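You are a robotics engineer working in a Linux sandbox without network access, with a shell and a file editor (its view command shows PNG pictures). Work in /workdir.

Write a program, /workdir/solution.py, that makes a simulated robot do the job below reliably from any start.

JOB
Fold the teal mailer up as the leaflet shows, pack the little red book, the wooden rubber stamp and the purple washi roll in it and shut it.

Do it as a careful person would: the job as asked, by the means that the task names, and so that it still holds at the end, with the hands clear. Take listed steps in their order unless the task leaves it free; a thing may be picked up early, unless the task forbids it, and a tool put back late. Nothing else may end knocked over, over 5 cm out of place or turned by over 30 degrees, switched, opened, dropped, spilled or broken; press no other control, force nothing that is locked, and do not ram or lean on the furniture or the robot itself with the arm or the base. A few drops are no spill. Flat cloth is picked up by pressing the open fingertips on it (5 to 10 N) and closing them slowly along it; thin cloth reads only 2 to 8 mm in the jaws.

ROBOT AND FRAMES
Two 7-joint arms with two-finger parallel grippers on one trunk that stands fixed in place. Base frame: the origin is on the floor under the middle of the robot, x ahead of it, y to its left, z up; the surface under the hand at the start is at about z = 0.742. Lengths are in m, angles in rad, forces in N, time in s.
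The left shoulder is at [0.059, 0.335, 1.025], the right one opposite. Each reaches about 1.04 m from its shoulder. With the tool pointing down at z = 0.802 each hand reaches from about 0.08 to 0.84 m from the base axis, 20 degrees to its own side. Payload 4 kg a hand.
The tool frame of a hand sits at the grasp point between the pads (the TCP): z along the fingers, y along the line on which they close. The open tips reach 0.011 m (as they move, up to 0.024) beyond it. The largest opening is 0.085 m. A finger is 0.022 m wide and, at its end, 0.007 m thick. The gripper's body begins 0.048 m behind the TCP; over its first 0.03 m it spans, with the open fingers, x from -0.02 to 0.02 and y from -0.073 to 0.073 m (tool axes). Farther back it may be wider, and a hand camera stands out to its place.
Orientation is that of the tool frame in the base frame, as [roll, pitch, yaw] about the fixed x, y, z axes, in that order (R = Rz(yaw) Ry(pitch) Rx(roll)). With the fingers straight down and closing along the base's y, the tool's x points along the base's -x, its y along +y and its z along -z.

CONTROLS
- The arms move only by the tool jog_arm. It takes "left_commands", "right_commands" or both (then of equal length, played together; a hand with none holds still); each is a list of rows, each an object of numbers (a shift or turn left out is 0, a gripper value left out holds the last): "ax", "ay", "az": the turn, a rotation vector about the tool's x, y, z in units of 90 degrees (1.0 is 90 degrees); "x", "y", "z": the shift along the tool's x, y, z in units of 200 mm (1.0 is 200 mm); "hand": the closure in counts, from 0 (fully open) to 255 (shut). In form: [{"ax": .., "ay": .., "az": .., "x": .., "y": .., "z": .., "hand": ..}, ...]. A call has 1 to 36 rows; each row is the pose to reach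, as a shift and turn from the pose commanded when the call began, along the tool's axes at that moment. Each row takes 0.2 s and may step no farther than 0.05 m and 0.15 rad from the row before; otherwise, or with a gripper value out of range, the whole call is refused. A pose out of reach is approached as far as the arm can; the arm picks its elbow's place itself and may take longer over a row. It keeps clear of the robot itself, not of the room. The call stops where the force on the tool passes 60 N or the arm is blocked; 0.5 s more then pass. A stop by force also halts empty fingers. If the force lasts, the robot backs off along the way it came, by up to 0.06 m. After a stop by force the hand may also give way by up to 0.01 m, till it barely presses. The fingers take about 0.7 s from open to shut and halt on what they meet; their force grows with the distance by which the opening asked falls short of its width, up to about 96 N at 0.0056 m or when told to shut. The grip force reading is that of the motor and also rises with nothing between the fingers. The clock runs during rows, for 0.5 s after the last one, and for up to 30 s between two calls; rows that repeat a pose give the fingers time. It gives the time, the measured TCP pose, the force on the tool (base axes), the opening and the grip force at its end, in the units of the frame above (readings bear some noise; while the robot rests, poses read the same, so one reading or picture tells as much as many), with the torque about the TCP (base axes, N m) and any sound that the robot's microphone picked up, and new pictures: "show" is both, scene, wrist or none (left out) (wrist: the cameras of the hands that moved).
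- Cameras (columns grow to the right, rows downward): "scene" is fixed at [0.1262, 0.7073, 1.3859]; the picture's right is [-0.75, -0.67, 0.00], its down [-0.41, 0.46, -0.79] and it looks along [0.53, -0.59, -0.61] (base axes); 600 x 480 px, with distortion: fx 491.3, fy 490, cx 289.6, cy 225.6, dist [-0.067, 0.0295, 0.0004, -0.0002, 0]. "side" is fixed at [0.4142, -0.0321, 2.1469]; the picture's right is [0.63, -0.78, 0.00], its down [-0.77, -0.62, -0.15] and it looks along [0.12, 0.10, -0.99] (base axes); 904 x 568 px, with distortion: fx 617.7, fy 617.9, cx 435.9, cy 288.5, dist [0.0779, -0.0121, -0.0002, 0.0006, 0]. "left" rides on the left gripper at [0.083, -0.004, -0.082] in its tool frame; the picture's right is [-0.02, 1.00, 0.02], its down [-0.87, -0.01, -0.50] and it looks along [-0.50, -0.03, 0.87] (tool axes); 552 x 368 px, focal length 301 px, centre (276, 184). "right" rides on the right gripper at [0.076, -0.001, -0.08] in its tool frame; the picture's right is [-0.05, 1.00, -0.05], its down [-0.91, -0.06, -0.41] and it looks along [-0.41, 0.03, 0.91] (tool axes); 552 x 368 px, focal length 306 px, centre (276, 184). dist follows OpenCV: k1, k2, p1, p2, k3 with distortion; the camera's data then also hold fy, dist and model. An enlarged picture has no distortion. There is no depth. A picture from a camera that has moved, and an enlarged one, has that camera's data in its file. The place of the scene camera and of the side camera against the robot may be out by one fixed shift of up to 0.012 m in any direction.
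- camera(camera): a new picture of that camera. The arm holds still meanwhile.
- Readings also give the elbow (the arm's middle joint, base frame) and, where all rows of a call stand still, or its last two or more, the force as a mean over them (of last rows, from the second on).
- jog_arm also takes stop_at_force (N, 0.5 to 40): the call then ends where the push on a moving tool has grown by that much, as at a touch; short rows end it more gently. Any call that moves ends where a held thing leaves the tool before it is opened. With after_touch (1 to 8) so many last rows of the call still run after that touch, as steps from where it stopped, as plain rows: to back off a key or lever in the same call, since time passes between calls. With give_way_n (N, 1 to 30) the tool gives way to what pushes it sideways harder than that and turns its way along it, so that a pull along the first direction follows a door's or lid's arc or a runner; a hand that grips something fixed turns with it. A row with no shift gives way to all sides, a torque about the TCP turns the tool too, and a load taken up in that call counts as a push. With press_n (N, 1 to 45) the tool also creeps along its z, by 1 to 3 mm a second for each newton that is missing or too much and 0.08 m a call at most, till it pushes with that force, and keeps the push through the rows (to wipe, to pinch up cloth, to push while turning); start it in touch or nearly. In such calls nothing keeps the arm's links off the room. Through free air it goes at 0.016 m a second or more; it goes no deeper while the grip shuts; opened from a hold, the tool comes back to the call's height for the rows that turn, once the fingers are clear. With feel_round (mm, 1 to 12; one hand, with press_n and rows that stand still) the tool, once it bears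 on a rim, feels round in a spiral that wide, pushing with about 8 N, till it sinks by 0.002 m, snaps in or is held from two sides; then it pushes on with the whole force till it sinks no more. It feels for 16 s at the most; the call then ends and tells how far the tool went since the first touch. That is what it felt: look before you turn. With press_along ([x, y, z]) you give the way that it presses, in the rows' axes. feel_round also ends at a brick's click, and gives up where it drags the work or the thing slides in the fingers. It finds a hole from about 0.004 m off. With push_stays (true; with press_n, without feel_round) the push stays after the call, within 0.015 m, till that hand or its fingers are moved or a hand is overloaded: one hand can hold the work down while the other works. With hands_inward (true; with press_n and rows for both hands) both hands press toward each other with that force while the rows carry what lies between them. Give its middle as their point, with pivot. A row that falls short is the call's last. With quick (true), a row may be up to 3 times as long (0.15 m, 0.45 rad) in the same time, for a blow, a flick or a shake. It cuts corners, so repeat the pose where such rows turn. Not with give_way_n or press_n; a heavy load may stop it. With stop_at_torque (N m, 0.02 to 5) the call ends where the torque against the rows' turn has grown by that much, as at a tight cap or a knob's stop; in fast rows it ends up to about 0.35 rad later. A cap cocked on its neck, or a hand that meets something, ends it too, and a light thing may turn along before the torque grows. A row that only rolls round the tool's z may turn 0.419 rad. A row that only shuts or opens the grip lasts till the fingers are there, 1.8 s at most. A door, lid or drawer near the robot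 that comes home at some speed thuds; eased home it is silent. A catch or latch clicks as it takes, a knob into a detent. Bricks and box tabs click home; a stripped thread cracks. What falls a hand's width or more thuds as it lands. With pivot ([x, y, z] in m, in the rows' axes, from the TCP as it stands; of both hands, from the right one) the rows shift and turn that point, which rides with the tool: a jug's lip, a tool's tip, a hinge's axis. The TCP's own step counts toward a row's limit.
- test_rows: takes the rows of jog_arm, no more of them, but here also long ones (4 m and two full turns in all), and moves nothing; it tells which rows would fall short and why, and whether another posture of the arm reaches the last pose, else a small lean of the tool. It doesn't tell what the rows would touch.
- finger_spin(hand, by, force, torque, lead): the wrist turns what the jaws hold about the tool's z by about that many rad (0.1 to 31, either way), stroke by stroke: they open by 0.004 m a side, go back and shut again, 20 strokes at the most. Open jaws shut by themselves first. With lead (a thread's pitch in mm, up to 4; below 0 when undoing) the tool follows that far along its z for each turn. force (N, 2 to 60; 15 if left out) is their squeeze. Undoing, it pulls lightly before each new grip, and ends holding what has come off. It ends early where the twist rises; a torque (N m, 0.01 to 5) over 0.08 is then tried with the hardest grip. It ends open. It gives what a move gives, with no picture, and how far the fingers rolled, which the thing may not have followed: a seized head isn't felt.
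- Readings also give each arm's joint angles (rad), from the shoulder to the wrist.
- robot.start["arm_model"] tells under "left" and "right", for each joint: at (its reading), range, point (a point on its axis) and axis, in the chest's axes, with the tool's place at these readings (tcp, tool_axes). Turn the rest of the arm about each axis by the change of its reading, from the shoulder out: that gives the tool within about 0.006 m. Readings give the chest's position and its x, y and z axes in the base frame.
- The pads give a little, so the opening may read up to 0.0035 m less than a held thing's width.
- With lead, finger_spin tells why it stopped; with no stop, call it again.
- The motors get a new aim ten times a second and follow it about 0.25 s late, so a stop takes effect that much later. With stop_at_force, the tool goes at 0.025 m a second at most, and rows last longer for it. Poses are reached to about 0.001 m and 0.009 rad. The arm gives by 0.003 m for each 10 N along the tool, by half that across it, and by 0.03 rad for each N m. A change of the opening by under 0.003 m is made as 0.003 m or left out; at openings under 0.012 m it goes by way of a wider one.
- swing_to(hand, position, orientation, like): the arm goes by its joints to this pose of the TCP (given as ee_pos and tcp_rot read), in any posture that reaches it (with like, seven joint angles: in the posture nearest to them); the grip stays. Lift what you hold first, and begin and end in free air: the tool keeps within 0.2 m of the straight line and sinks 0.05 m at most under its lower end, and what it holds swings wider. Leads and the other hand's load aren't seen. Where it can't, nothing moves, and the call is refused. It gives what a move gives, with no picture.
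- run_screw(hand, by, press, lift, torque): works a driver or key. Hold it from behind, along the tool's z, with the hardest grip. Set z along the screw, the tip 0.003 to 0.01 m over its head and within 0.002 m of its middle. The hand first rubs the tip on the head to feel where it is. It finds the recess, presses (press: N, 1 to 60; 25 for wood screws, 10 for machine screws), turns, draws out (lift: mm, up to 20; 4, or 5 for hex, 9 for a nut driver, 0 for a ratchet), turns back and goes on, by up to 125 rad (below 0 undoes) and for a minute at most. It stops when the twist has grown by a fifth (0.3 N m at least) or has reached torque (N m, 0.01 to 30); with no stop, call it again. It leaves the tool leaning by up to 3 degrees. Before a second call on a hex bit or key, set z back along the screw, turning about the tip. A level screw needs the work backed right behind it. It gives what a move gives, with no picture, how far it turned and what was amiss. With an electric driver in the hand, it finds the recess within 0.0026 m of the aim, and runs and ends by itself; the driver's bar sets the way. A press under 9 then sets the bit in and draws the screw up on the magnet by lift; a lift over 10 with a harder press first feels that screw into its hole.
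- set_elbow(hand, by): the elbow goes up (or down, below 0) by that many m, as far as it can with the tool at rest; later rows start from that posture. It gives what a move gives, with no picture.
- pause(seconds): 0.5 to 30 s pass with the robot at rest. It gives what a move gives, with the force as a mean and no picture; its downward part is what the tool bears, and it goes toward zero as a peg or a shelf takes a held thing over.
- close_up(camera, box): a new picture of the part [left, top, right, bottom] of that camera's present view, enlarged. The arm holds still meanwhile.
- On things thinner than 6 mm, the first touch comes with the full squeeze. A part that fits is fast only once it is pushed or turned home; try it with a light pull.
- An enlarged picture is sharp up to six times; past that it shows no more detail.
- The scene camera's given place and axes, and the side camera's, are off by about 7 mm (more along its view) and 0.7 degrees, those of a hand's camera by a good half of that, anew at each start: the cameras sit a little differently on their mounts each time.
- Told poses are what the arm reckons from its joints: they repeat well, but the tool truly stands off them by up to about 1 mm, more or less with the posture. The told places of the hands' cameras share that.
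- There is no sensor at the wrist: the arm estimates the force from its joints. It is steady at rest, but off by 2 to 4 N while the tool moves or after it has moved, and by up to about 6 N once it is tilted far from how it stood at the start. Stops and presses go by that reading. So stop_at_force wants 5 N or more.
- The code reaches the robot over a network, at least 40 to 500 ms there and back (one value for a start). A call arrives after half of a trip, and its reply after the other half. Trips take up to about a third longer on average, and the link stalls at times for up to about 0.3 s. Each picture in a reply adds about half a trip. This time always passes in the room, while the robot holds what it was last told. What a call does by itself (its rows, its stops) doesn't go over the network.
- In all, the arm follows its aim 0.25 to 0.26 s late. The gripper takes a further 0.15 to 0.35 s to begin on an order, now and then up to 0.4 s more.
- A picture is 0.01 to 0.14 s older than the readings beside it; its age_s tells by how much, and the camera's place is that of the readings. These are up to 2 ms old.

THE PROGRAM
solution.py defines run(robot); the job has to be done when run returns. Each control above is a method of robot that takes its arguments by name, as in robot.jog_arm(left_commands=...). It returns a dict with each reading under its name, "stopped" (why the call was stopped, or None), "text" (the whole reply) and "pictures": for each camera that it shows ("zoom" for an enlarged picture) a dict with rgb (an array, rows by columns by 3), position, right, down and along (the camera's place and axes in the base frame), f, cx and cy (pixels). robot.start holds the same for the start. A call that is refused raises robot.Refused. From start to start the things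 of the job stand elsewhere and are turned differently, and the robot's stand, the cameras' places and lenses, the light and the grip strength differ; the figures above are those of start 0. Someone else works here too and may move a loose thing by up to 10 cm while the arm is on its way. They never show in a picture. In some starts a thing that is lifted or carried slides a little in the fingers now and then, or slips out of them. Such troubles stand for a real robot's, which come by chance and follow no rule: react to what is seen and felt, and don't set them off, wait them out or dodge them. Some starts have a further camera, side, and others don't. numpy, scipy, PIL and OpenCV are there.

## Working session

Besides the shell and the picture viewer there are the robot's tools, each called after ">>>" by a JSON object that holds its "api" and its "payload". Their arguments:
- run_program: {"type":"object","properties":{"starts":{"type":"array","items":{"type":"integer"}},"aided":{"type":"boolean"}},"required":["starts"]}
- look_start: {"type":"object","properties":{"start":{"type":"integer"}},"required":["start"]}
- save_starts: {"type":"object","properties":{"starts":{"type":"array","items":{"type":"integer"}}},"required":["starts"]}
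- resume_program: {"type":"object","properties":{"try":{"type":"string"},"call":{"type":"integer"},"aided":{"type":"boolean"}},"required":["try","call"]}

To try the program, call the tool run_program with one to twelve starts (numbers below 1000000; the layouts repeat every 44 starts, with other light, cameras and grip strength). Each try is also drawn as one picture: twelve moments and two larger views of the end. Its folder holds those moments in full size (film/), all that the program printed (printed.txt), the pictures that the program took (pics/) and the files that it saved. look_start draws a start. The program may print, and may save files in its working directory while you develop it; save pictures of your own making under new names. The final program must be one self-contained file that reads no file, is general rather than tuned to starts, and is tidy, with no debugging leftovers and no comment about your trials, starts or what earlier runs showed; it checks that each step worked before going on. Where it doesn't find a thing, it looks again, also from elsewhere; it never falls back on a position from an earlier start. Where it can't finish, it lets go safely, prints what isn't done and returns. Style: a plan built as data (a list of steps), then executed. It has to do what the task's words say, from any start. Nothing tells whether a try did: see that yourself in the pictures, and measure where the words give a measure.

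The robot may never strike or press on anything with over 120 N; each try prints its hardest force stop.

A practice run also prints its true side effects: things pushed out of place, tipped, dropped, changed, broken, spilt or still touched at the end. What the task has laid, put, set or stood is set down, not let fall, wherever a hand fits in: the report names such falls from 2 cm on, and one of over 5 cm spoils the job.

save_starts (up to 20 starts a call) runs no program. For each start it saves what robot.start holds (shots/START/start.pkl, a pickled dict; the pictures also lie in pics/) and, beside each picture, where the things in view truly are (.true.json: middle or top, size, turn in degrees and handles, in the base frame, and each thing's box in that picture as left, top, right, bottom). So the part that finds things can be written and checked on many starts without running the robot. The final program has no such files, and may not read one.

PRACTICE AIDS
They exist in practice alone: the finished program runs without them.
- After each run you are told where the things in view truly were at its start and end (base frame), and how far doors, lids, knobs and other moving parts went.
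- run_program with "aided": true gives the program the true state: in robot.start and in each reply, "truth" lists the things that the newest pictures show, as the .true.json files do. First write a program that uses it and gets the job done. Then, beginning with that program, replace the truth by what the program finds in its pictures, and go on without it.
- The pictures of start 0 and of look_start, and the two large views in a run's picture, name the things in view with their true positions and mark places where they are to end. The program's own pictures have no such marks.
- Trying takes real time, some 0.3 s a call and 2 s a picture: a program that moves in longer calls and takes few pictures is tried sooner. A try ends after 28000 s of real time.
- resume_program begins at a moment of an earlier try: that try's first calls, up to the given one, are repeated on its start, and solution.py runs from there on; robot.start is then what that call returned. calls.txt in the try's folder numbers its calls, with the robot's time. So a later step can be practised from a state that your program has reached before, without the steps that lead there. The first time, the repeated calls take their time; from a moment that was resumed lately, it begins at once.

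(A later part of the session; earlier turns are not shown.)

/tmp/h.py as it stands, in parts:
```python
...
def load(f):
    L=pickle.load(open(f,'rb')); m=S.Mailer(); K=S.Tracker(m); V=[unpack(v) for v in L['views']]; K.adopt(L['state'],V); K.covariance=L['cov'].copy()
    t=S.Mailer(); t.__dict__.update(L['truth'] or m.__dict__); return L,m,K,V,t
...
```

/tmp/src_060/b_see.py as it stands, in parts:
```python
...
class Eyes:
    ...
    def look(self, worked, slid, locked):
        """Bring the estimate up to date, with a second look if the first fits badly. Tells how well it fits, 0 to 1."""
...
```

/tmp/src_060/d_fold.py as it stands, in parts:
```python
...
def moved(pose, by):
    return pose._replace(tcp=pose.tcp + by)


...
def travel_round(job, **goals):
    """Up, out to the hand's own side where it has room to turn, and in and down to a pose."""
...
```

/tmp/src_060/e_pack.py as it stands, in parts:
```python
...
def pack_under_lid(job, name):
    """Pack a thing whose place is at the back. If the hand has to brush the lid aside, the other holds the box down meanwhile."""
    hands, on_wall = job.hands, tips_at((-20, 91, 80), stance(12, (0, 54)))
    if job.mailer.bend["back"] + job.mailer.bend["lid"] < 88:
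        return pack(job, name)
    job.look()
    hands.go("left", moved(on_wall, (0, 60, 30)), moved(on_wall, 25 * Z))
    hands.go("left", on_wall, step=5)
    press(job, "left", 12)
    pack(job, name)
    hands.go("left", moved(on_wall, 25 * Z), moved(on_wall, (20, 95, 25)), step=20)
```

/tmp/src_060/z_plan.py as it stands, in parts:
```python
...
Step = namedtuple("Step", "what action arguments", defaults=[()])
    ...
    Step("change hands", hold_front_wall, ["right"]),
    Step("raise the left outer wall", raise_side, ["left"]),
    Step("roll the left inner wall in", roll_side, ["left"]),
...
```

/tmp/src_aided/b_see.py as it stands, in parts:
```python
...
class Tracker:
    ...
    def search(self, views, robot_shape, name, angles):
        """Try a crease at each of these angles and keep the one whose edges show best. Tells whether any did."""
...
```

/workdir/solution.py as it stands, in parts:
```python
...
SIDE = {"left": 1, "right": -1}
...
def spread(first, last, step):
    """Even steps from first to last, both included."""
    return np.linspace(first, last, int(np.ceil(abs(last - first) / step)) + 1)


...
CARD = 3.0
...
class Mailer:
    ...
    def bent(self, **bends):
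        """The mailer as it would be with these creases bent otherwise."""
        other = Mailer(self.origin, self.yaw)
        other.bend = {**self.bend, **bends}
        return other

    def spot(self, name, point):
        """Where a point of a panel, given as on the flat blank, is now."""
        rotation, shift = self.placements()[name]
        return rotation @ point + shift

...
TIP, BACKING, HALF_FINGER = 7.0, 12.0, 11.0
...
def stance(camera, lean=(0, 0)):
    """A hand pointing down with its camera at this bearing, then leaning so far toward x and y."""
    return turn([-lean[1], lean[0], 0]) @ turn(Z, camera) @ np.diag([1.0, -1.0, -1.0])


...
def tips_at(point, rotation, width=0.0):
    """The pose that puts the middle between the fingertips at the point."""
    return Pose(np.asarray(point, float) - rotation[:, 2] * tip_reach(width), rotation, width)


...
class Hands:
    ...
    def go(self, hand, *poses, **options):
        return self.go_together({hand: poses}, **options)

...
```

```bash
cd /workdir && cat > dev/lids.py <<'EOF'
import glob,re,pickle,sys,numpy as np
# true and estimated back+lid at the last look of steps
def main(runs):
    for d in sorted(sum([glob.glob(f'runs/{int(r):03d}_start*') for r in runs],[])):
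        try: L=open(d+'/log.txt').read().split('\n')
        except: continue
        step=None; last={}; tq={}
        for l in L:
            m=re.match(r'== (\d+)',l)
            if m: step=int(m[1])
            m=re.match(r'(\d+) +LOOK',l)
            if m: last[step]=int(m[1])
            if step in (16,19) and 'roll_side' in l and step not in tq:
                m=re.search(r' e\(([^)]*)\)',l); tq[step]=np.linalg.norm([float(x) for x in m[1].split()])
        o=[]
        for s in (7,8,13,14,16,18,20,23):
            if s not in last: o.append(f'{s}:   -   '); continue
            p=pickle.load(open(f'{d}/look_{last[s]:03d}.pkl','rb')); t=p['truth']
            try: st=pickle.load(open(f'{d}/state_{s+1:02d}.pkl','rb'))['mailer']['bend']; e=st['back']+st['lid']
            except Exception as x: e=float('nan')
            if t: o.append(f"{s}:{t['bend']['back']:3.0f}{t['bend']['lid']:+3.0f}"+(f"({e-t['bend']['back']-t['bend']['lid']:+.0f})" if s>13 else ''))
            else: o.append(f'{s}: ?')
        print(d[5:].ljust(14),*o,'off',*[f'{v:.0f}' for v in tq.values()])
main(sys.argv[1:])
EOF
python3 dev/lids.py 56 57 58 59 61 68
```

```text
059_start10    7: 36+15 8:100 -4 13: 78 -6 14: 90 -6(-0) 16: 89 -6(+0) 18: 88 -4(-0) 20: 90 -6(+1) 23: 90 -6(+1) off 1 1
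059_start125   7: 38+12 8: 99 -8 13: 76-10 14: 90 -8(-1) 16: 90 -8(-0) 18: 89 -8(+0) 20: 90 -8(-0) 23: 90 -9(+0) off 0 2
059_start23    7: 36+16 8: 93 +4 13: 74 +0 14: 88 +4(-0) 16: 88 +4(+1) 18: 87 +4(+0) 20: 90 +2(+1) 23: 90 +2(+0) off 1 1
059_start26    7: 36+16 8: 92 +9 13: 74 +2 14: 87 +8(-1) 16: 88 +6(-0) 18: 87 +7(-0) 20: 90 +6(-0) 23: 89 +6(+0) off 1 1
059_start33    7: 38+15 8:100 -5 13: 81 -9 14: 89 -7(-0) 16: 88 -7(-0) 18: 87 -6(-0) 20: 89 -7(-0) 23: 89 -7(-1) off 1 1
059_start34    7: 37+14 8:100 -6 13: 77-10 14: 90 -7(-0) 16: 90 -7(-0) 18: 89 -6(-0) 20: 90 -7(-0) 23: 90 -7(-1) off 0 1
059_start37    7: 38+14 8: 97-16 13: 77-20 14: 92-19(-0) 16: 91-19(-1) 18: 88-18(+2) 20: 90-19(+1) 23: 90-19(+1) off 1 1
059_start78    7: 36+15 8:100 -5 13: 77 -7 14: 90 -6(-1) 16: 90 -6(-1) 18: 89 -6(+0) 20: 90 -6(+0) 23: 90 -6(+0) off 1 1
059_start81    7: 36+16 8:100 -4 13: 78 -8 14: 89 -6(-1) 16: 89 -6(-1) 18: 88 -5(+0) 20: 89 -6(-0) 23: 89 -6(-0) off 1 1
061_start15    7: 36+15 8:100 -5 13: 81 -8 14: 90 -7(+0) 16: 88 -8(-0) 18: 88 -7(-0) 20: 89 -8(+0) 23: 89 -8(+0) off 0 1
061_start16    7: 36+15 8:100 -5 13: 82 -9 14: 89 -7(-0) 16: 88 -7(+0) 18: 88 -6(-0) 20: 89 -7(+1) 23: 89 -7(+0) off 1 2
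061_start17    7: 38+15 8: 97-16 13: 75-23 14: 91-20(-1) 16: 90-20(-1) 18: 89-19(+1) 20: 90-20(+0) 23: 90-20(+1) off 1 1
061_start19    7: 39+12 8: 98 -4 13: 75 -6 14: 90 -5(+0) 16: 90 -5(+1) 18: 88 -2(-0) 20: 90 -5(+0) 23: 90 -5(-2) off 1 1
061_start20    7: 36+17 8:101 -4 13: 79 -7 14: 89 -5(-1) 16: 89 -5(-1) 18: 88 -4(-0) 20: 89 -5(-0) 23: 89 -5(-1) off 1 1
061_start22    7: 38+12 8: 99 -4 13: 77 -7 14: 90 -5(-1) 16: 88 -6(-1) 18: 87 -5(+0) 20: 90 -6(+0) 23: 90 -6(+1) off 1 1
061_start24    7: 38+14 8:100 -6 13: 77 -9 14: 90 -7(-1) 16: 90 -7(-1) 18: 89 -6(-0) 20: 90 -7(+0) 23: 90 -7(-1) off 1 1
061_start27    7: 35+16 8:101 -4 13: 78 -7 14: 90 -5(-0) 16: 90 -5(+0) 18: 89 -5(+0) 20: 90 -5(+0) 23: 90 -5(-0) off 4 1
061_start28    7: 35+16 8:100 -5 13: 77 -6 14: 90 -6(-1) 16: 90 -6(-0) 18: 89 -6(+0) 20: 90 -6(+0) 23: 90 -6(+0) off 1 1
061_start31    7: 36+16 8:100 -4 13: 78 -7 14: 90 -5(-0) 16: 90 -5(+0) 18: 89 -4(-0) 20: 90 -5(+1) 23: 90 -5(+0) off 1 1
061_start445   7: 37+15 8:100 -6 13: 78 -7 14: 90 -7(-0) 16: 90 -7(-0) 18: 89 -6(+0) 20: 90 -7(+0) 23: 90 -7(+0) off 2 1
061_start5     7: 36+15 8:100 -8 13: 76-11 14: 90-10(-1) 16: 90-10(-0) 18: 89 -8(+0) 20: 90-10(+1) 23: 90-10(+1) off 1 2
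068_start1000  7: 36+15 8:100 -5 13: 77 -8 14: 90 -6(-0) 16: 90 -6(+0) 18: 89 -5(-1) 20: 90 -6(+0) 23: 90 -6(-0) off 1 1
068_start1003  7: 37+12 8:100 -6 13: 77 -8 14: 90 -8(-0) 16: 90 -8(+1) 18: 88 -5(-0) 20: 90 -8(+2) 23: 90 -8(+1) off 9 1
068_start1007  7: 36+16 8:100 -4 13: 82 -7 14: 89 -7(-0) 16: 88 -7(-0) 18: 87 -6(+0) 20: 89 -7(+0) 23: 89 -7(-0) off 1 1
068_start1010  7: 36+16 8: 97-16 13: 74-20 14: 92-20(-0) 16: 90-20(-0) 18: 90-20(-0) 20: 90-20(-0) 23: 90-20(-1) off 0 1
068_start1012  7: 36+15 8: 98-11 13: 76-14 14: 91-14(-0) 16: 90-14(+0) 18: 89-13(-0) 20: 90-14(+1) 23: 90-14(+0) off 1 1
068_start1015  7: 35+18 8: 92+10 13: 73 +4 14: 87+10(-0) 16: 88 +7(+1) 18: 86+10(-1) 20: 90+16(-15) 23:   -    off 1 18
068_start466   7: 39+12 8: 94 +0 13: 74 -0 14: 89 +0(-1) 16: 89 +0(+0) 18: 88 +1(+0) 20: 89 +0(+0) 23: 90 +0(+0) off 1 1
068_start467   7: 38+15 8:100 -5 13: 77 -9 14: 91 -7(-1) 16: 90 -7(-1) 18: 89 -6(+0) 20: 90 -7(+0) 23: 90 -7(+0) off 1 1
```

```bash
cd /workdir && cp solution.py dev/final_068.py && python3 - <<'EOF'
p='src/d_fold.py'; s=open(p).read()
s+='''

def lean_lid_back(job, hand):
    """Stiff card leaves the lid leaning over the box, in the hands' way: bend it back by its free edge."""
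    hands, mailer, s = job.hands, job.mailer, SIDE[hand]

    def push(angle):
        return tips_at(mailer.bent(lid=angle).spot("flap", (293, 20 * s, CARD + TIP)), stance(90 * s, (0, 25 * s)))

    for farther in (22, 32):
        lid = mailer.bend["lid"]
        if lid < -2:
            return
        stroke = [moved(push(lid + 8), 170 * s * Y), *map(push, spread(lid + 8, -lid - farther, 4))]
        travel_round(job, **{hand: stroke[0]})
        hands.go(hand, *stroke, step=20, rest=5)
        hands.go(hand, *reversed(stroke))
        mailer.bend["lid"] = -6
        job.look("back", "lid", "flap")
'''
open(p,'w').write(s)
p='src/z_plan.py'; s=open(p).read()
s=s.replace('''    Step("raise the left outer wall"''','''    Step("lean the lid back", lean_lid_back, ["left"]),
    Step("raise the left outer wall"''')
open(p,'w').write(s)
EOF
tail -c 1400 src/d_fold.py | head -12; SIDE=1 dev/b2 68:1015 18; cat src/b_see.py | sed -n 95,347p
```

```text
                hand + " top": 73, hand + " inner": 107})
        job.look()
        hands.go(hand, pinch._replace(width=guide.width), rest=3)
        hands.go(hand, guide, moved(guide, -12 * Z), step=2)
        press(job, hand, force)
        hands.go(hand, hands.asked(hand), rest=4)
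        hands.go(hand, guide, guide._replace(width=35), rest=4)
        if hands.clicks >= home:
            break
    hands.go(hand, hands.shifted(hand, 70 * Z), tips_at((-40, 240 * s, 120), stance(0, (0, 15 * s))), step=25)
    mailer.bend.update(rolled)
    if hands.clicks < home:
resume 068_start1015 call 218
    chart = np.full((1400, 1400), -1, np.int16)
    rims = []
    for index, panel in enumerate(PANELS.values()):
        cv2.fillPoly(chart, [np.int32(np.round(2 * panel.outline + 700))], index)
        sense = np.sign(cv2.contourArea(panel.outline.astype(np.float32), True))
        for a, b in zip(panel.outline, np.roll(panel.outline, -1, axis=0)):
            count = int(np.linalg.norm(b - a) / 4.5)
            rims += [(index, *(a + (b - a) * (k + 0.5) / count), CARD / 2, *np.cross([*unit(b - a), 0], sense * Z)) for k in range(count)]
    panel, point, out = np.hsplit(np.array(rims), [1, 4])
    column, row = np.int32(2 * (point + 1.5 * out) + 700).T[:2]
    plain = np.abs(point[:, 1]) < 250
    return panel[plain, 0].astype(int), point[plain], out[plain], chart[row, column][plain] < 0, chart


RIM_PANEL, RIM_POINT, RIM_OUT, RIM_CUT, CHART = trace_blank()
CREASES = list(PANELS)


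def hangs_on(name, crease):
    return name is not None and (name == crease or hangs_on(PANELS[name].parent, crease))


CARRIES = np.array([[hangs_on(name, crease) for name in PANELS] for crease in PANELS])


class Solid:
    """The mailer's panels, placed in the robot's frame."""

    def __init__(self, mailer):
        placed = mailer.placements().values()
        self.origin = mailer.origin
        self.rotations = np.array([mailer.axes @ rotation for rotation, _ in placed])
        self.shifts = mailer.to_base([shift for _, shift in placed])

    def first_hit(self, eye, points):
        """How far each line of sight runs till it meets card."""
        rays = np.einsum("nj,pjk->pnk", unit(points - eye), self.rotations)
        starts = np.einsum("pj,pjk->pk", eye - self.shifts, self.rotations)[:, None]
        reach = (CARD / 2 - starts[..., 2]) / np.where(np.abs(rays[..., 2]) < 1e-6, 1e-6, rays[..., 2])
        cells = np.clip(2 * (starts + reach[..., None] * rays) + 700.5, 0, 1399).astype(int)
        hit = (CHART[cells[..., 1], cells[..., 0]] == np.arange(len(PANELS))[:, None]) & (reach > 0)
        return np.where(hit, reach, np.inf).min(axis=0)

    def overlap(self, views, evidence):
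        return sum(np.isfinite(self.first_hit(view.place, points)) @ weight for view, (points, weight) in zip(views, evidence))

    def edges(self, view, chosen=slice(None)):
        """Those rim points at which the teal should end in a view: their panels, places and the ways across the edge."""
        panel = RIM_PANEL[chosen]
        rotations = self.rotations[panel]
        points, out = (np.einsum("njk,nk->nj", rotations, flat[chosen]) for flat in (RIM_POINT, RIM_OUT))
        points += self.shifts[panel]
        face = rotations[:, :, 2] * np.sign(np.sum(rotations[:, :, 2] * (view.place - points), axis=1, keepdims=True))
        points += CARD / 2 * face
        distance, ray = np.linalg.norm(points - view.place, axis=1), unit(points - view.place)
        facing, cut_facing = -np.sum(face * ray, axis=1), -np.sum(out * ray, axis=1)
        across = unit(out * facing[:, None] - face * cut_facing[:, None])
        inside, near, beyond = self.first_hit(view.place, np.vstack([points + by * across for by in (-1.5, 2, 5)])).reshape(3, -1)
        cut_shows = (RIM_CUT[chosen] & (CARD * cut_facing > np.maximum(1.5, 2 * distance / view.focal))
                     & (near > distance) & (beyond > distance - 15))
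        good = (view.shows(points + 4 * across) & view.shows(points - 4 * across) & ~view.blocked(points)
                & (facing > 0.15) & (np.hypot(facing, cut_facing) > 0.4) & (distance > 40)
                & (inside > distance - 12) & (cut_shows | np.isinf(near) & np.isinf(beyond)))
        return panel[good], points[good], across[good]

    def leverage(self, view, panel, points, across):
        """How far edge points move across their edges for a change of each entry in the tracker's state."""
        def moment(about):
            return np.radians(np.cross(points - about, across))

        bends = [moment(rotation @ part.hinge + shift) @ rotation @ np.cross(part.out, Z) * carried[panel]
                 for part, rotation, shift, carried in zip(PANELS.values(), self.rotations, self.shifts, CARRIES)]
        camera = -np.hstack([across @ view.axes.T, moment(view.place) @ view.axes.T])
        return np.column_stack([across, moment(self.origin)[:, 2], *bends, *[camera * (name == view.camera) for name in CAMERAS]])


def edge_offsets(view, points, across, reach):
    """How far out from each point the teal ends in the picture; not a number where it does not end within reach."""
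    if not len(points):
        return np.zeros(0)
    along = np.arange(-np.ceil(np.max(reach)) - 3, np.ceil(np.max(reach)) + 3.1, 0.5)
    colours = view.colours(points[:, None] + along[:, None] * across[:, None])
    card, along = teal(colours), along[5:-5]
    drop = np.minimum(card[:, :-10], card[:, 2:-8]) - np.minimum(card[:, 8:-2], card[:, 10:])
    slope = np.linalg.norm(colours[:, 6:-4] - colours[:, 4:-6], axis=2)
    crossing = (card[:, 4:-6] > 0.5) & (card[:, 5:-5] <= 0.5) & (drop > 0.6)
    nearest = along[np.where(crossing, np.abs(along), np.inf).argmin(axis=1)]
    blur = np.maximum(0.7, 1.5 * np.linalg.norm(points - view.place, axis=1, keepdims=True) / view.focal)
    weight = slope ** 3 * np.exp(-0.5 * ((along - nearest[:, None]) / blur) ** 2) + 1e-9
    offsets = weight @ along / weight.sum(axis=1)
    return np.where(crossing.any(axis=1) & (np.abs(offsets) < reach), offsets, np.nan)


class Tracker:
    """A Kalman filter on the mailer's edges for its place and turn, its creases, and how each camera really sits."""

    BENDS = slice(4, 4 + len(PANELS))

    def __init__(self, mailer):
        self.mailer = mailer
        self.errors = np.zeros((len(CAMERAS), 6))
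        on_hand, fixed = [4, 4, 9, 0.45, 0.45, 0.45], [10, 10, 18, 0.8, 0.8, 0.8]
        self.covariance = np.diag(np.square([30, 30, 8, 3] + [0.0] * len(PANELS) + 2 * on_hand + 2 * fixed))

    def state(self):
        return np.r_[self.mailer.origin, self.mailer.yaw, list(self.mailer.bend.values()), self.errors.ravel()]

    def adopt(self, state, views):
        self.mailer.origin, self.mailer.yaw = state[:3].copy(), state[3]
        self.mailer.bend.update(zip(PANELS, state[self.BENDS]))
        self.errors = state[self.BENDS.stop:].reshape(-1, 6)
        for view in views:
            view.correct(self.errors[CAMERAS.index(view.camera)])

    def may_have_slid(self, by):
        self.covariance[:4, :4] += np.diag(np.square([by, by, 0, by / 3]))

    def may_have_bent(self, name, by):
        index = 4 + CREASES.index(name)
        self.covariance[index] = self.covariance[:, index] = 0
        self.covariance[index, index] = by ** 2

    def firm_rims(self):
        """The rim points that hang on no crease whose angle is still to be found."""
        return ~CARRIES[np.diag(self.covariance)[self.BENDS] > 36].any(axis=0)[RIM_PANEL]

    def felt_table(self, height):
        gain = self.covariance[2] / (self.covariance[2, 2] + 0.1)
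        self.adopt(self.state() + gain * (height - self.mailer.origin[2]), [])
        self.covariance -= np.outer(gain, self.covariance[2])

    def search_place(self, views):
        """Find the mailer again, by the area that it covers, after it has slid far."""
        evidence, state = [view.card_evidence() for view in views], self.state()

        def misfit(change):
            self.mailer.origin, self.mailer.yaw = state[:3] + (*change[:2], 0), state[3] + change[2] / 3
            return np.linalg.norm(change) / 10 - Solid(self.mailer).overlap(views, evidence)

        tries = [minimize(misfit, np.zeros(3), method="Nelder-Mead", options=dict(initial_simplex=np.eye(4, 3) * by, xatol=1, fatol=1))
                 for by in (40, -40)]
        misfit(min(tries, key=lambda found: found.fun).x)
        self.may_have_slid(10)

    def search_bend(self, views, name):
        """Try a crease at all angles and keep the one that shows best, unless nothing shows at any."""
        self.may_have_bent(name, 3)
        chosen, evidence = CARRIES[CREASES.index(name)][RIM_PANEL] & self.firm_rims(), [view.card_evidence() for view in views]
        expected, scores, overlaps = self.mailer.bend[name], [], []
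        angles = np.r_[expected, np.arange(min(-50 if "ear" in name else 0, expected - 25), expected + 25, 2.5)]
        for angle in angles:
            solid = Solid(self.mailer.bent(**{name: angle}))
            offsets = np.concatenate([edge_offsets(view, *solid.edges(view, chosen)[1:], 4) for view in views])
            scores.append(np.sum(np.nan_to_num(1 - (offsets / 3.5) ** 2, nan=-0.3)))
            overlaps.append(solid.overlap(views, evidence))
        surprise = ramp(np.abs(angles - expected), 0, 30)
        merit = scores * (1 - surprise / 2) - 8 * np.sqrt(surprise) + np.minimum(0, np.subtract(overlaps, max(overlaps)) + 8)
        self.mailer.bend[name] = angles[np.argmax(merit)]

    def fit(self, views, tolerances, trial=False):
        """Draw the estimate to the edges in the views. Tells what share of the edges then lies where it should."""
        prior, chosen = self.state(), self.firm_rims()
        for tolerance in tolerances:
            solid, information, pull, found = Solid(self.mailer), 0 * self.covariance, 0 * prior, []
            for view in views:
                panel, points, across = solid.edges(view, chosen)
                offsets = edge_offsets(view, points, across, 2.5 * tolerance)
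                seen = np.isfinite(offsets)
                leverage = solid.leverage(view, panel[seen], points[seen], across[seen])
                weight = 1 / (1 + (offsets[seen] / tolerance) ** 2) ** 2 / (2 + seen.sum() / 40)
                information += leverage.T * weight @ leverage
                pull += leverage.T * weight @ (offsets[seen] + leverage @ (self.state() - prior))
                found.extend(seen)
            covariance = np.linalg.solve(np.eye(len(prior)) + self.covariance @ information, self.covariance)
            self.adopt(prior + covariance @ pull, views)
        if not trial:
            self.covariance = (covariance + covariance.T) / 2
        return (sum(found) + 10) / (len(found) + 10)

    def follow(self, views, worked):
        """Bring the estimate up to date after work on these creases."""
        for name in worked:
            self.may_have_bent(name, 10)
        before = self.state()
        if self.fit(views, (5, 4, 3, 2), trial=True) < 0.6:
            self.adopt(before, views)
            self.search_place(views)
            before = self.state()
            self.fit(views, (5, 4, 3, 2), trial=True)
        for name in worked:
            self.search_bend(views, name)
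            before[4 + CREASES.index(name)] = self.mailer.bend[name]
        self.adopt(before, views)
        return self.fit(views, (5, 4, 3, 2, 1.5, 1, 1))


def arm_shape(hand, pose, elbow):
    """Balls that cover an arm and its hand, as rows of centre and radius."""
    half, end = pose.width / 2, tip_reach(pose.width)
    pairs = [(0, half + 5, end - 7, 15), (0, half + 6, end - 20, 15), (0, half + 7, end - 33, 16), (0, half + 17, end - 46, 24),
             (0, half / 2 + 44, -52, 24), (0, 58, -75, 26), (0, half / 2 + 10, -52, 26), (58, 22, -146, 34)]
    balls = [(x, s * y, z, radius) for x, y, z, radius in pairs for s in (1, -1)]
    balls += [(0, 0, z, 50) for z in range(-100, -340, -35)] + [(83, 0, -92, 28), (-42, 0, -98, 28)]
    balls = [(*(pose.tcp + pose.rotation @ ball[:3]), ball[3]) for ball in np.array(balls)]
    for joint in (SHOULDER[hand], pose.tcp - WRIST * pose.rotation[:, 2]):
        balls += [(*centre, 56) for centre in np.linspace(joint, elbow, 11)]
    return np.array(balls)


class Eyes:
    """Takes pictures and keeps track of the mailer in them."""

    def __init__(self, robot, hands):
        self.robot, self.hands, self.mailer = robot, hands, hands.mailer
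        self.tracker = Tracker(self.mailer)
        self.first = {camera: self.view(camera, picture) for camera, picture in robot.start["pictures"].items() if camera in CAMERAS}

    def arms(self):
        return np.vstack([arm_shape(hand, self.hands.read_pose(hand), np.array(self.hands.reading[hand + "_elbow"]) * 1000)
                          for hand in SIDE])

    def view(self, camera, picture=None):
        view = View(camera, picture or self.hands.heard(self.robot.camera(camera=camera))["pictures"][camera], self.arms())
        view.correct(self.tracker.errors[CAMERAS.index(camera)])
        return view

    def close_ups(self):
        """An enlarged picture of the mailer from the fixed camera that sees most of it, if one sees enough."""
        solid, seen = Solid(self.mailer), {}
        for camera in self.first.keys() - SIDE.keys():
            view = self.first[camera]
            view.arms = self.arms()
            view.correct(self.tracker.errors[CAMERAS.index(camera)])
            seen[view] = view.pixels(solid.edges(view)[1])
        view = max(seen, key=lambda view: len(seen[view]))
        if len(seen[view]) < 20:
            return []
        half = view.size * min(0.5, np.max((np.ptp(seen[view], axis=0) / 2 + 25) / view.size))
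        middle = np.clip((seen[view].min(axis=0) + seen[view].max(axis=0)) / 2, half, view.size - half)
        box = [int(value) for value in (*(middle - half), *(middle + half))]
        return [self.view(view.camera, self.hands.heard(self.robot.close_up(camera=view.camera, box=box))["pictures"]["zoom"])]

    def look(self, worked, slid, locked):
        """Bring the estimate up to date, with a second look if the first fits badly. Tells how well it fits, 0 to 1."""
        for _ in range(2):
            self.tracker.may_have_slid(slid)
            for name in PANELS:
                raised = any(abs(self.mailer.bend[crease]) > 5 for crease in PANELS if hangs_on(name, crease))
                self.tracker.may_have_bent(name, 2.5 if raised and name not in locked else 0)
            share = self.tracker.follow(self.close_ups() + [self.view(hand) for hand in SIDE], worked)
            if share > 0.55:
                break
        return share
```

>>> {"api": "resume_program", "payload": {"try": "068_start1015", "call": 218, "aided": true}}

```text
start 1015: the program ran to its end; ended at 817 s after 203 calls; force stops 0; side effects: none; picture: runs/069_start1015/film.png
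truly, at the start (base frame, m): teal mailer middle [0.447, 0.3, 0.739], turned -115.0 degrees; little red book middle [0.57, -0.097, 0.751], turned -175.0 degrees; teal mailer inside top [0.451, 0.298, 0.74], turned -115.0 degrees; wooden rubber stamp middle [0.481, -0.113, 0.752], turned 85.0 degrees; purple washi roll middle [0.397, -0.117, 0.752], turned 18.0 degrees; order board middle [0.491, -0.119, 0.744], turned -88.0 degrees; teal mailer back wall middle [0.534, 0.258, 0.739], turned to -0.0 degrees (shut 90.0, open 0.0); teal mailer front wall middle [0.361, 0.34, 0.739], turned to 0.0 degrees (shut 90.0, open 0.0); folded red t-shirt middle [0.649, -0.32, 0.767]; teal mailer right outer wall middle [0.389, 0.178, 0.739], turned to -0.0 degrees (shut 90.0, open 0.0); teal mailer right back ear middle [0.48, 0.149, 0.739], turned to 0.0 degrees (shut 90.0, open 0.0); teal mailer left outer wall middle [0.505, 0.421, 0.739], turned to -0.0 degrees (shut 90.0, open 0.0); teal mailer left back ear middle [0.584, 0.369, 0.739], turned to 0.0 degrees (shut 90.0, open 0.0); folded red t-shirt middle [0.655, -0.314, 0.747]; teal mailer right front ear middle [0.31, 0.23, 0.739], turned to -0.0 degrees (shut 90.0, open 0.0); teal mailer lid middle [0.618, 0.218, 0.739], turned to -0.0 degrees (shut 90.0, open 0.0)
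truly, at the end (base frame, m): teal mailer middle [0.519, 0.195, 0.739], turned -91.0 degrees; little red book middle [0.527, 0.237, 0.748], turned -2.0 degrees; teal mailer inside top [0.523, 0.195, 0.74], turned -91.0 degrees; wooden rubber stamp middle [0.496, 0.167, 0.749], turned 90.0 degrees; purple washi roll middle [0.549, 0.163, 0.749], turned 48.0 degrees; teal mailer left wall top middle [0.521, 0.29, 0.812], turned to 87.4 degrees (shut 90.0, open 0.0); teal mailer right wall top middle [0.517, 0.1, 0.812], turned to 84.6 degrees (shut 90.0, open 0.0); teal mailer left lid wing middle [0.521, 0.281, 0.784], turned to 93.1 degrees (shut 90.0, open 0.0); teal mailer lid middle [0.519, 0.195, 0.811], turned to 90.0 degrees (shut 90.0, open 0.0); teal mailer left front ear middle [0.488, 0.291, 0.774], turned to 89.5 degrees (shut 90.0, open 0.0); teal mailer right back ear middle [0.549, 0.1, 0.774], turned to 89.5 degrees (shut 90.0, open 0.0); teal mailer left inner wall middle [0.521, 0.287, 0.776], turned to 92.0 degrees (shut 90.0, open 0.0); teal mailer left outer wall middle [0.521, 0.294, 0.776], turned to 89.6 degrees (shut 90.0, open 0.0); teal mailer right outer wall middle [0.517, 0.097, 0.776], turned to 89.6 degrees (shut 90.0, open 0.0); teal mailer right lid wing middle [0.518, 0.11, 0.784], turned to 93.3 degrees (shut 90.0, open 0.0); teal mailer left back ear middle [0.553, 0.29, 0.774], turned to 89.5 degrees (shut 90.0, open 0.0)
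truly, parts that move: teal mailer back wall turns from 90 (shut) to 0 (open) degrees: -0 at the start, -0 to 150.5 on the way, 90.9 at the end; teal mailer front wall turns from 90 (shut) to 0 (open) degrees: 0 at the start, 0 to 161.4 on the way, 89.4 at the end; teal mailer right outer wall turns from 90 (shut) to 0 (open) degrees: -0 at the start, -0 to 90.4 on the way, 89.6 at the end; teal mailer right back ear turns from 90 (shut) to 0 (open) degrees: 0 at the start, -32.9 to 161.6 on the way, 89.5 at the end; teal mailer left outer wall turns from 90 (shut) to 0 (open) degrees: -0 at the start, -0 to 90.4 on the way, 89.6 at the end; teal mailer left back ear turns from 90 (shut) to 0 (open) degrees: 0 at the start, -32.9 to 160.9 on the way, 89.5 at the end; teal mailer right front ear turns from 90 (shut) to 0 (open) degrees: -0 at the start, -78.3 to 170.6 on the way, 89.5 at the end; teal mailer lid turns from 90 (shut) to 0 (open) degrees: -0 at the start, -29 to 91.5 on the way, 90 at the end
```

```bash
cd /workdir && dev/s 69 1015 18 23 | cut -c1-220; python3 - <<'EOF'
import glob,pickle
for f in sorted(glob.glob('/workdir/runs/068_start1015/look_2[01]*.pkl'))+sorted(glob.glob('/workdir/runs/069_start1015/look_2*.pkl'))[:8]:
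    t=pickle.load(open(f,'rb'))['truth']
    if t: print(f[-7:-4],{k:round(t['bend'][k],1) for k in ('back','lid','flap','right top','right inner','right outer','left top','left inner')})
EOF
```

```text
# 069_start1015
== 18 lean the lid back
219 442s go_freely L(10.3 190.1 226.1) e(0.4 0.1 -0.5) F(-2 2 1) w0.0
220 449s lean_lid_back L(143.8 19.7 213.1) e(-0.2 -0.4 0.0) F(-1 1 2) w0.0
221 453s lean_lid_back L(10.2 189.5 226.3) e(0.3 -0.5 -0.3) F(-1 0 -0) w0.0
224 LOOK(0 1 0) 0.95 zerr-0.3 front=90 back=86 flap=-6[3] lfe=99 lbe=93 rfe=90 rbe=90 ro=90 rt=90[85] ri=90[95]
225 458s go_freely L(51.5 189.7 234.7) e(0.5 -0.4 -0.7) F(-1 0 1) w0.0 rF(2 -2 7)
226 463s lean_lid_back L(156.4 19.3 207.0) e(-0.3 -0.8 -0.1) F(-3 0 1) w0.0
227 467s lean_lid_back L(51.1 190.4 235.0) e(0.1 0.4 -0.4) F(-1 -1 0) w0.0
230 LOOK(0 0 -0) 0.97 lid=-4 flap=-5
== 19 raise the left outer wall
231 474s go_freely L(-19.8 266.6 30.9) e(0.3 -0.4 -0.2) F(0 1 1) w0.0
234 LOOK(0 0 0) 0.95
235 478s raise_side L(-19.8 241.9 5.7) e(0.2 -0.1 -0.4) F(-1 2 0) w0.0 R(-60.1 -49.4 50.7) e(0.9 -0.2 -0.5) F(0 0 0) w2.7 g41
236 480s raise_side R(-58.3 -42.4 44.3) e(2.5 0.8 3.5) F(1 -1 6) w2.7 g40
237 485s raise_side L(-19.8 139.4 120.5) e(0.2 -0.7 -0.2) F(0 2 2) w75.2
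240 LOOK(1 -1 0) 0.93 ERR(-0.7 -1.5 -0.6) lo=86 lt=6 li=6
== 20 roll the left inner wall in
241 492s roll_side L(-19.8 78.8 30.6) e(0.3 0.5 1.4) F(-1 2 6) w47.9 rF(1 -3 7)
242 497s roll_side L(-20.0 97.1 22.2) e(-0.0 0.4 1.3) F(-2 3 5) w13.3 g12
245 LOOK(0 0 0) 0.96 lfe=90 lo=90 lt=73 li=107
246 502s roll_side L(-19.5 96.9 20.8) e(0.5 0.2 -0.2) F(-1 2 0) w13.7 g7
247 504s roll_side L(-10.9 99.2 17.8) e(-0.6 -0.3 10.9) F(-2 -1 1) w14.4 J(-0.0 0.6 -0.0 2.3 -0.7 -0.1 0.5)
   ! heard: click, click
   ! stopped in row 4 (left hand): the held thing left the tool
248 506s roll_side L(-9.2 98.4 12.1) e(0.8 -0.7 5.1) F(-2 0 14) w14.4 R(-60.1 -41.1 44.3) e(1.3 1.3 3.2) F(1 -1 4) w2.7 g41
249 507s press L(-9.0 98.4 11.5) e(1.0 -0.8 8.3) F(-3 0 22) w14.4
250 508s roll_side L(-9.1 98.5 11.4) e(1.0 -0.7 8.2) F(-4 0 21) w14.4
251 511s roll_side L(-10.4 98.7 20.3) e(-0.0 -0.6 0.0) F(-2 0 0) w35.7
252 514s roll_side L(-39.8 239.7 120.6) e(0.3 -0.3 0.6) F(0 -1 1) w0.0
255 LOOK(0 -0 0) 0.95 flap=-1 lt=90 li=90
== 21 draw the box to the tray
256 516s slide_mailer R(-59.9 -42.5 45.3) e(1.2 -0.4 0.4) F(0 0 1) w2.7 g41
257 518s slide_mailer R(-60.3 -41.6 44.0) e(0.8 0.4 3.0) F(0 -1 5) w2.7 g41
260 LOOK(-1 0 -0) 0.95
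== 22 let go of the front wall
261 522s leave_front_wall R(-60.0 -42.5 44.1) e(0.6 0.2 -0.3) F(0 -1 2) w30.0
262 525s leave_front_wall R(-130.2 -212.4 135.1) e(0.3 0.2 0.6) F(1 1 0) w30.0
== 23 pack the book
263 527s go_freely R(-29.1 -265.3 115.0) e(0.9 -0.2 0.0) F(1 -1 1) w30.0
264 530s home_in R(-29.4 -264.7 111.5) e(0.5 0.3 0.5) F(0 -2 0) w77.1
265 532s go_freely R(79.3 -294.7 110.9) e(0.2 -0.0 -0.1) F(0 0 -2) w77.1
266   FIND book 0.84 (80 -297 22 5) w56.9 ERR(-1 0 -0 0 0) 
267 535s go_freely R(81.6 -296.4 41.4) e(1.4 0.5 0.4) F(1 -1 1) w77.1
268   FIND book 0.83 (80 -297 22 5) w56.7 ERR(-1 0 0 0 0) 
269 537s take R(80.8 -296.7 33.2) e(0.5 0.0 0.1) F(0 -2 1) w67.3
270 539s take R(80.2 -297.3 10.9) e(-0.1 -0.6 -0.2) F(-1 -1 1) w67.3
271 542s take R(80.1 -297.1 8.9) e(0.0 -0.5 0.3) F(-1 -1 1) w57.4 g16
273 544s take R(80.6 -296.8 40.3) e(0.5 -0.1 -0.3) F(1 -2 0) w57.4 g17
274 550s carry_in R(-29.5 -264.9 43.6) e(0.5 0.1 0.1) F(0 1 0) w57.4 g16
275 553s carry_in R(-15.0 12.1 102.4) e(-0.0 0.1 -0.1) F(1 -1 -1) w57.4 g17
278 LOOK(0 0 0) 0.90 book(-15 11 107 0)
   SEAT 0.97 scale - 0 (0.6 -0.1 4.7) tilt 0
280 557s carry_in R(5.2 12.0 27.5) e(0.2 0.0 -0.0) F(-1 -1 2) w57.4 g17
281 560s set_down R(6.5 11.9 6.3) e(1.5 -0.1 1.8) F(-1 0 2) w57.4 g16
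282 562s set_down R(6.3 11.9 5.5) e(1.4 -0.1 -0.2) F(-1 0 -1) w62.3
283 565s push_book_aside L(0.1 104.7 25.1) e(0.1 -0.3 0.1) F(-1 0 1) w0.0
284 568s push_book_aside R(5.7 11.8 29.9) e(0.3 -0.2 -0.0) F(1 0 -0) w0.0
285 572s push_book_aside R(6.4 2.2 12.8) e(1.4 -0.5 0.8) F(0 -1 2) w0.0
286 574s push_book_aside L(-0.1 184.7 85.0) e(-0.0 -0.4 0.0) F(-1 0 -0) w0.0
287 575s carry_in R(4.9 2.4 87.2) e(-0.1 -0.2 0.2) F(0 -1 1) w0.0
288 577s box_is_fuller R(-14.6 0.6 104.9) e(0.4 0.7 -0.2) F(0 -1 1) w85.1
290 579s box_is_fuller R(-29.8 -265.1 110.2) e(0.1 -0.2 0.1) F(1 -1 1) w85.1
   COVERED 4644 True
201 {'back': 85.8, 'lid': np.float64(10.6), 'flap': np.float64(2.8), 'right top': 69.3, 'right inner': 110.7, 'right outer': 90.3, 'left top': np.float64(0.0), 'left inner': np.float64(0.0)}
211 {'back': 88.4, 'lid': 7.4, 'flap': np.float64(2.8), 'right top': 84.6, 'right inner': 94.8, 'right outer': np.float64(90.0), 'left top': 0.6, 'left inner': np.float64(0.0)}
218 {'back': 88.4, 'lid': 7.4, 'flap': np.float64(2.8), 'right top': 84.6, 'right inner': 94.8, 'right outer': 89.6, 'left top': np.float64(0.0), 'left inner': np.float64(0.0)}
224 {'back': 88.0, 'lid': -3.8, 'flap': np.float64(2.8), 'right top': 84.6, 'right inner': 94.8, 'right outer': 89.6, 'left top': np.float64(0.0), 'left inner': np.float64(0.0)}
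230 {'back': 87.9, 'lid': -6.7, 'flap': np.float64(-5.8), 'right top': 84.6, 'right inner': 94.8, 'right outer': 89.6, 'left top': np.float64(0.0), 'left inner': np.float64(0.0)}
234 {'back': 88.0, 'lid': -6.7, 'flap': np.float64(-4.6), 'right top': 84.6, 'right inner': 94.8, 'right outer': 89.6, 'left top': 0.5, 'left inner': 0.2}
240 {'back': np.float64(86.4), 'lid': np.float64(-4.7), 'flap': np.float64(-2.6), 'right top': 84.6, 'right inner': 94.8, 'right outer': 89.6, 'left top': 6.0, 'left inner': 5.6}
245 {'back': np.float64(86.4), 'lid': np.float64(-5.2), 'flap': np.float64(-2.6), 'right top': 84.6, 'right inner': 94.8, 'right outer': 89.6, 'left top': 73.2, 'left inner': 106.9}
255 {'back': 89.4, 'lid': -5.8, 'flap': np.float64(-2.0), 'right top': 84.6, 'right inner': 94.8, 'right outer': 89.6, 'left top': 90, 'left inner': 92.0}
260 {'back': 89.4, 'lid': -5.8, 'flap': np.float64(-1.4), 'right top': 84.6, 'right inner': 94.8, 'right outer': 89.6, 'left top': np.float64(90.0), 'left inner': 92.0}
278 {'back': 89.4, 'lid': -5.8, 'flap': np.float64(-1.3), 'right top': 84.6, 'right inner': 94.8, 'right outer': np.float64(90.0), 'left top': 87.5, 'left inner': 92.0}
```

View /workdir/runs/069_start1015/film.png

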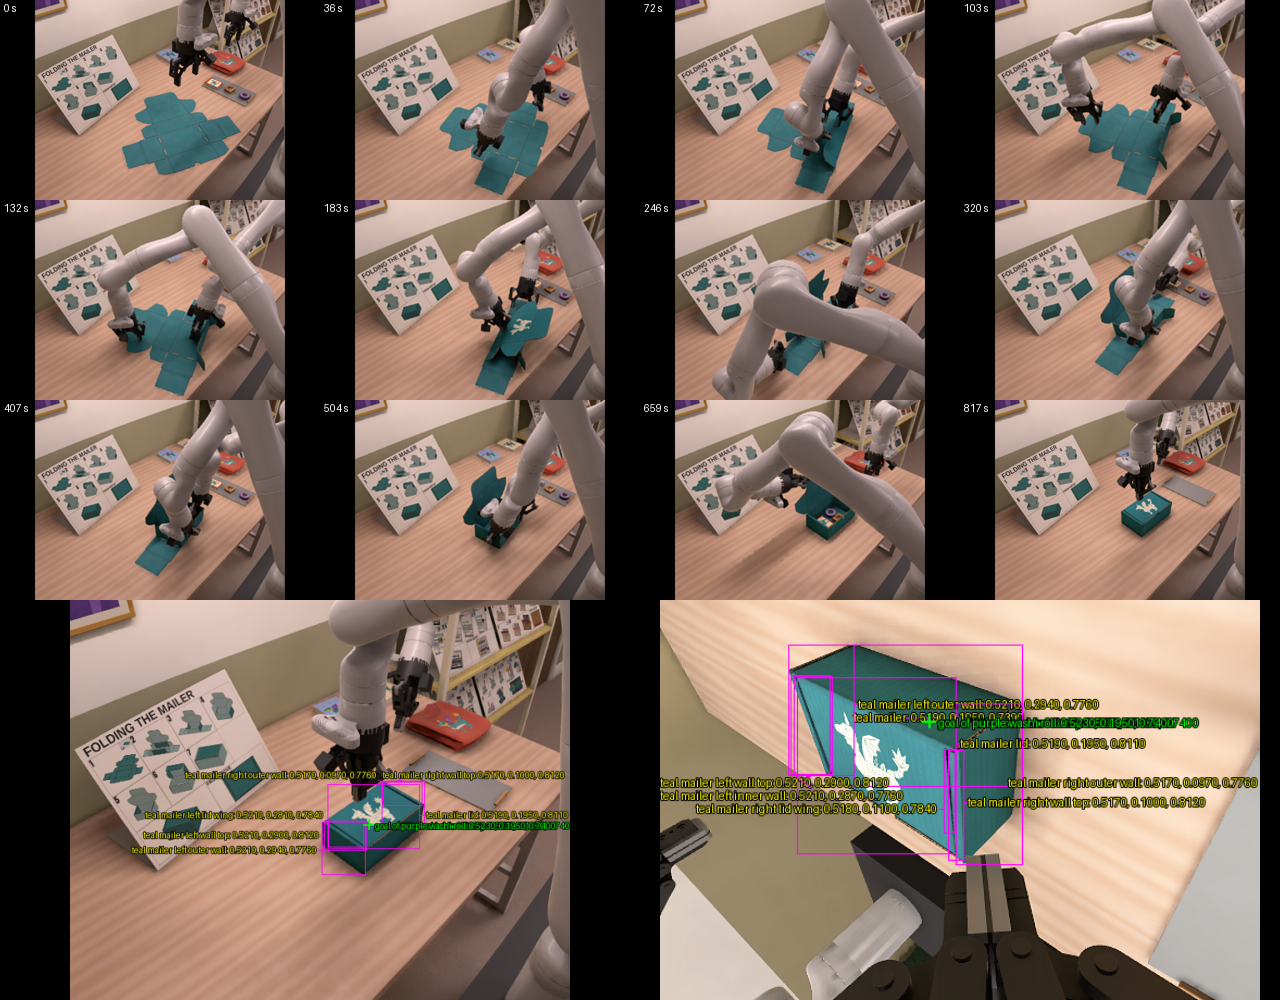

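```bash
cd /workdir && python3 - <<'EOF'
p='src/d_fold.py'; s=open(p).read()
s=s.replace('''def lean_lid_back(job, hand):''','''def lid_is_clear(mailer):
    return mailer.bend["back"] + mailer.bend["lid"] < 88


def lean_lid_back(job, hand):''')
s=s.replace('''        lid = mailer.bend["lid"]
        if lid < -2:
            return
''','''        if lid_is_clear(mailer):
            return
        lid = mailer.bend["lid"]
''')
s=s.replace('"""Stiff card leaves the lid leaning over the box, in the hands\' way: bend it back by its free edge."""','"""A lid that leans over the box is in the hands\' way: bend it back by its free edge."""')
open(p,'w').write(s)
p='src/e_pack.py'; s=open(p).read()
s=s.replace('''    if job.mailer.bend["back"] + job.mailer.bend["lid"] < 88:''','''    if lid_is_clear(job.mailer):''')
open(p,'w').write(s)
EOF
tail -28 src/d_fold.py; python3 - <<'EOF'
import glob,pickle
for d in sorted(glob.glob('/workdir/runs/059_*')+glob.glob('/workdir/runs/061_*')+glob.glob('/workdir/runs/068_*')):
    last={}
    for f in sorted(glob.glob(d+'/look_*.pkl'))[-6:]:
        t=pickle.load(open(f,'rb'))['truth']
        if t: last.update({k:v for k,v in t['bend'].items() if not hasattr(v,'dtype')})
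    print(d[14:].ljust(14),*[f"{last.get(k,float('nan')):5.1f}" for k in ('right top','right inner','left top','left inner','lid','flap')])
EOF
```

```text
    mailer.bend.update(rolled)
    if hands.clicks < home:
        job.check(hand + " inner", 75, 120)
    job.lock(rolled)
    job.look()


def lid_is_clear(mailer):
    return mailer.bend["back"] + mailer.bend["lid"] < 88


def lean_lid_back(job, hand):
    """A lid that leans over the box is in the hands' way: bend it back by its free edge."""
    hands, mailer, s = job.hands, job.mailer, SIDE[hand]

    def push(angle):
        return tips_at(mailer.bent(lid=angle).spot("flap", (293, 20 * s, CARD + TIP)), stance(90 * s, (0, 25 * s)))

    for farther in (22, 32):
        if lid_is_clear(mailer):
            return
        lid = mailer.bend["lid"]
        stroke = [moved(push(lid + 8), 170 * s * Y), *map(push, spread(lid + 8, -lid - farther, 4))]
        travel_round(job, **{hand: stroke[0]})
        hands.go(hand, *stroke, step=20, rest=5)
        hands.go(hand, *reversed(stroke))
        mailer.bend["lid"] = -6
        job.look("back", "lid", "flap")
059_start10     85.8  93.6  86.9  92.6  91.5  90.0
059_start125    85.7  93.7  87.4  92.0  91.5  90.0
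059_start23     86.6  92.8  86.4  93.0  91.5  90.0
059_start26     90.1  89.4  88.9  90.5  88.4  90.0
059_start33     86.1  93.3  87.3  92.1  91.5  90.0
059_start34     86.3  93.1  86.6  92.8  91.5  90.0
059_start37     86.2  93.2  85.8  93.6  91.5  90.0
059_start78     87.5  91.9  88.0  91.4  91.5  90.0
059_start81     87.3  92.1  88.2  91.2  91.5  90.0
061_start15     88.4  91.0  88.1  91.4  91.5  90.0
061_start16     87.8  91.6  87.3  92.1  91.5  90.0
061_start17     87.4  92.1  87.8  91.7  91.5  90.0
061_start19     87.0  92.4  86.9  92.5  91.5  90.0
061_start20     86.4  93.1  89.1  90.4  91.5  90.0
061_start22     85.5  93.9  89.6  89.8  89.9  90.0
061_start24     88.2  91.3  87.9  91.6  91.5  90.0
061_start27     85.2  94.3  87.4  92.1  91.5  90.0
061_start28     86.8  92.6  87.4  92.0  91.5  90.0
061_start31     86.8  92.6  86.6  92.9  91.5  90.0
061_start445    86.5  92.9  87.0  92.5  91.5  90.0
061_start5      87.6  91.8  86.5  92.9  91.5  90.0
068_start1000   86.3  93.1  86.4  93.1  91.5  90.0
068_start1003   87.1  92.3  86.8  92.6  91.5  90.0
068_start1007   87.3  92.2  86.0  93.4  91.5  90.0
068_start1010   87.5  91.9  86.7  92.7  91.5  90.0
068_start1012   86.7  92.7  88.0  91.4  91.5  90.0
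068_start1015   84.6  94.8  79.6  99.7  17.9   nan
068_start466    87.5  91.9  86.6  92.8  89.3  90.0
068_start467    89.1  90.4  89.0  90.4  91.5  90.0
```

```bash
cd /workdir && dev/final; wc -l solution.py; grep -n "DEV_\|truth\|pickle\|open(" solution.py; cp solution.py dev/final_070.py
```

```text
unused def run
1776 lines 140 max width 0 over 140
1776 solution.py
```

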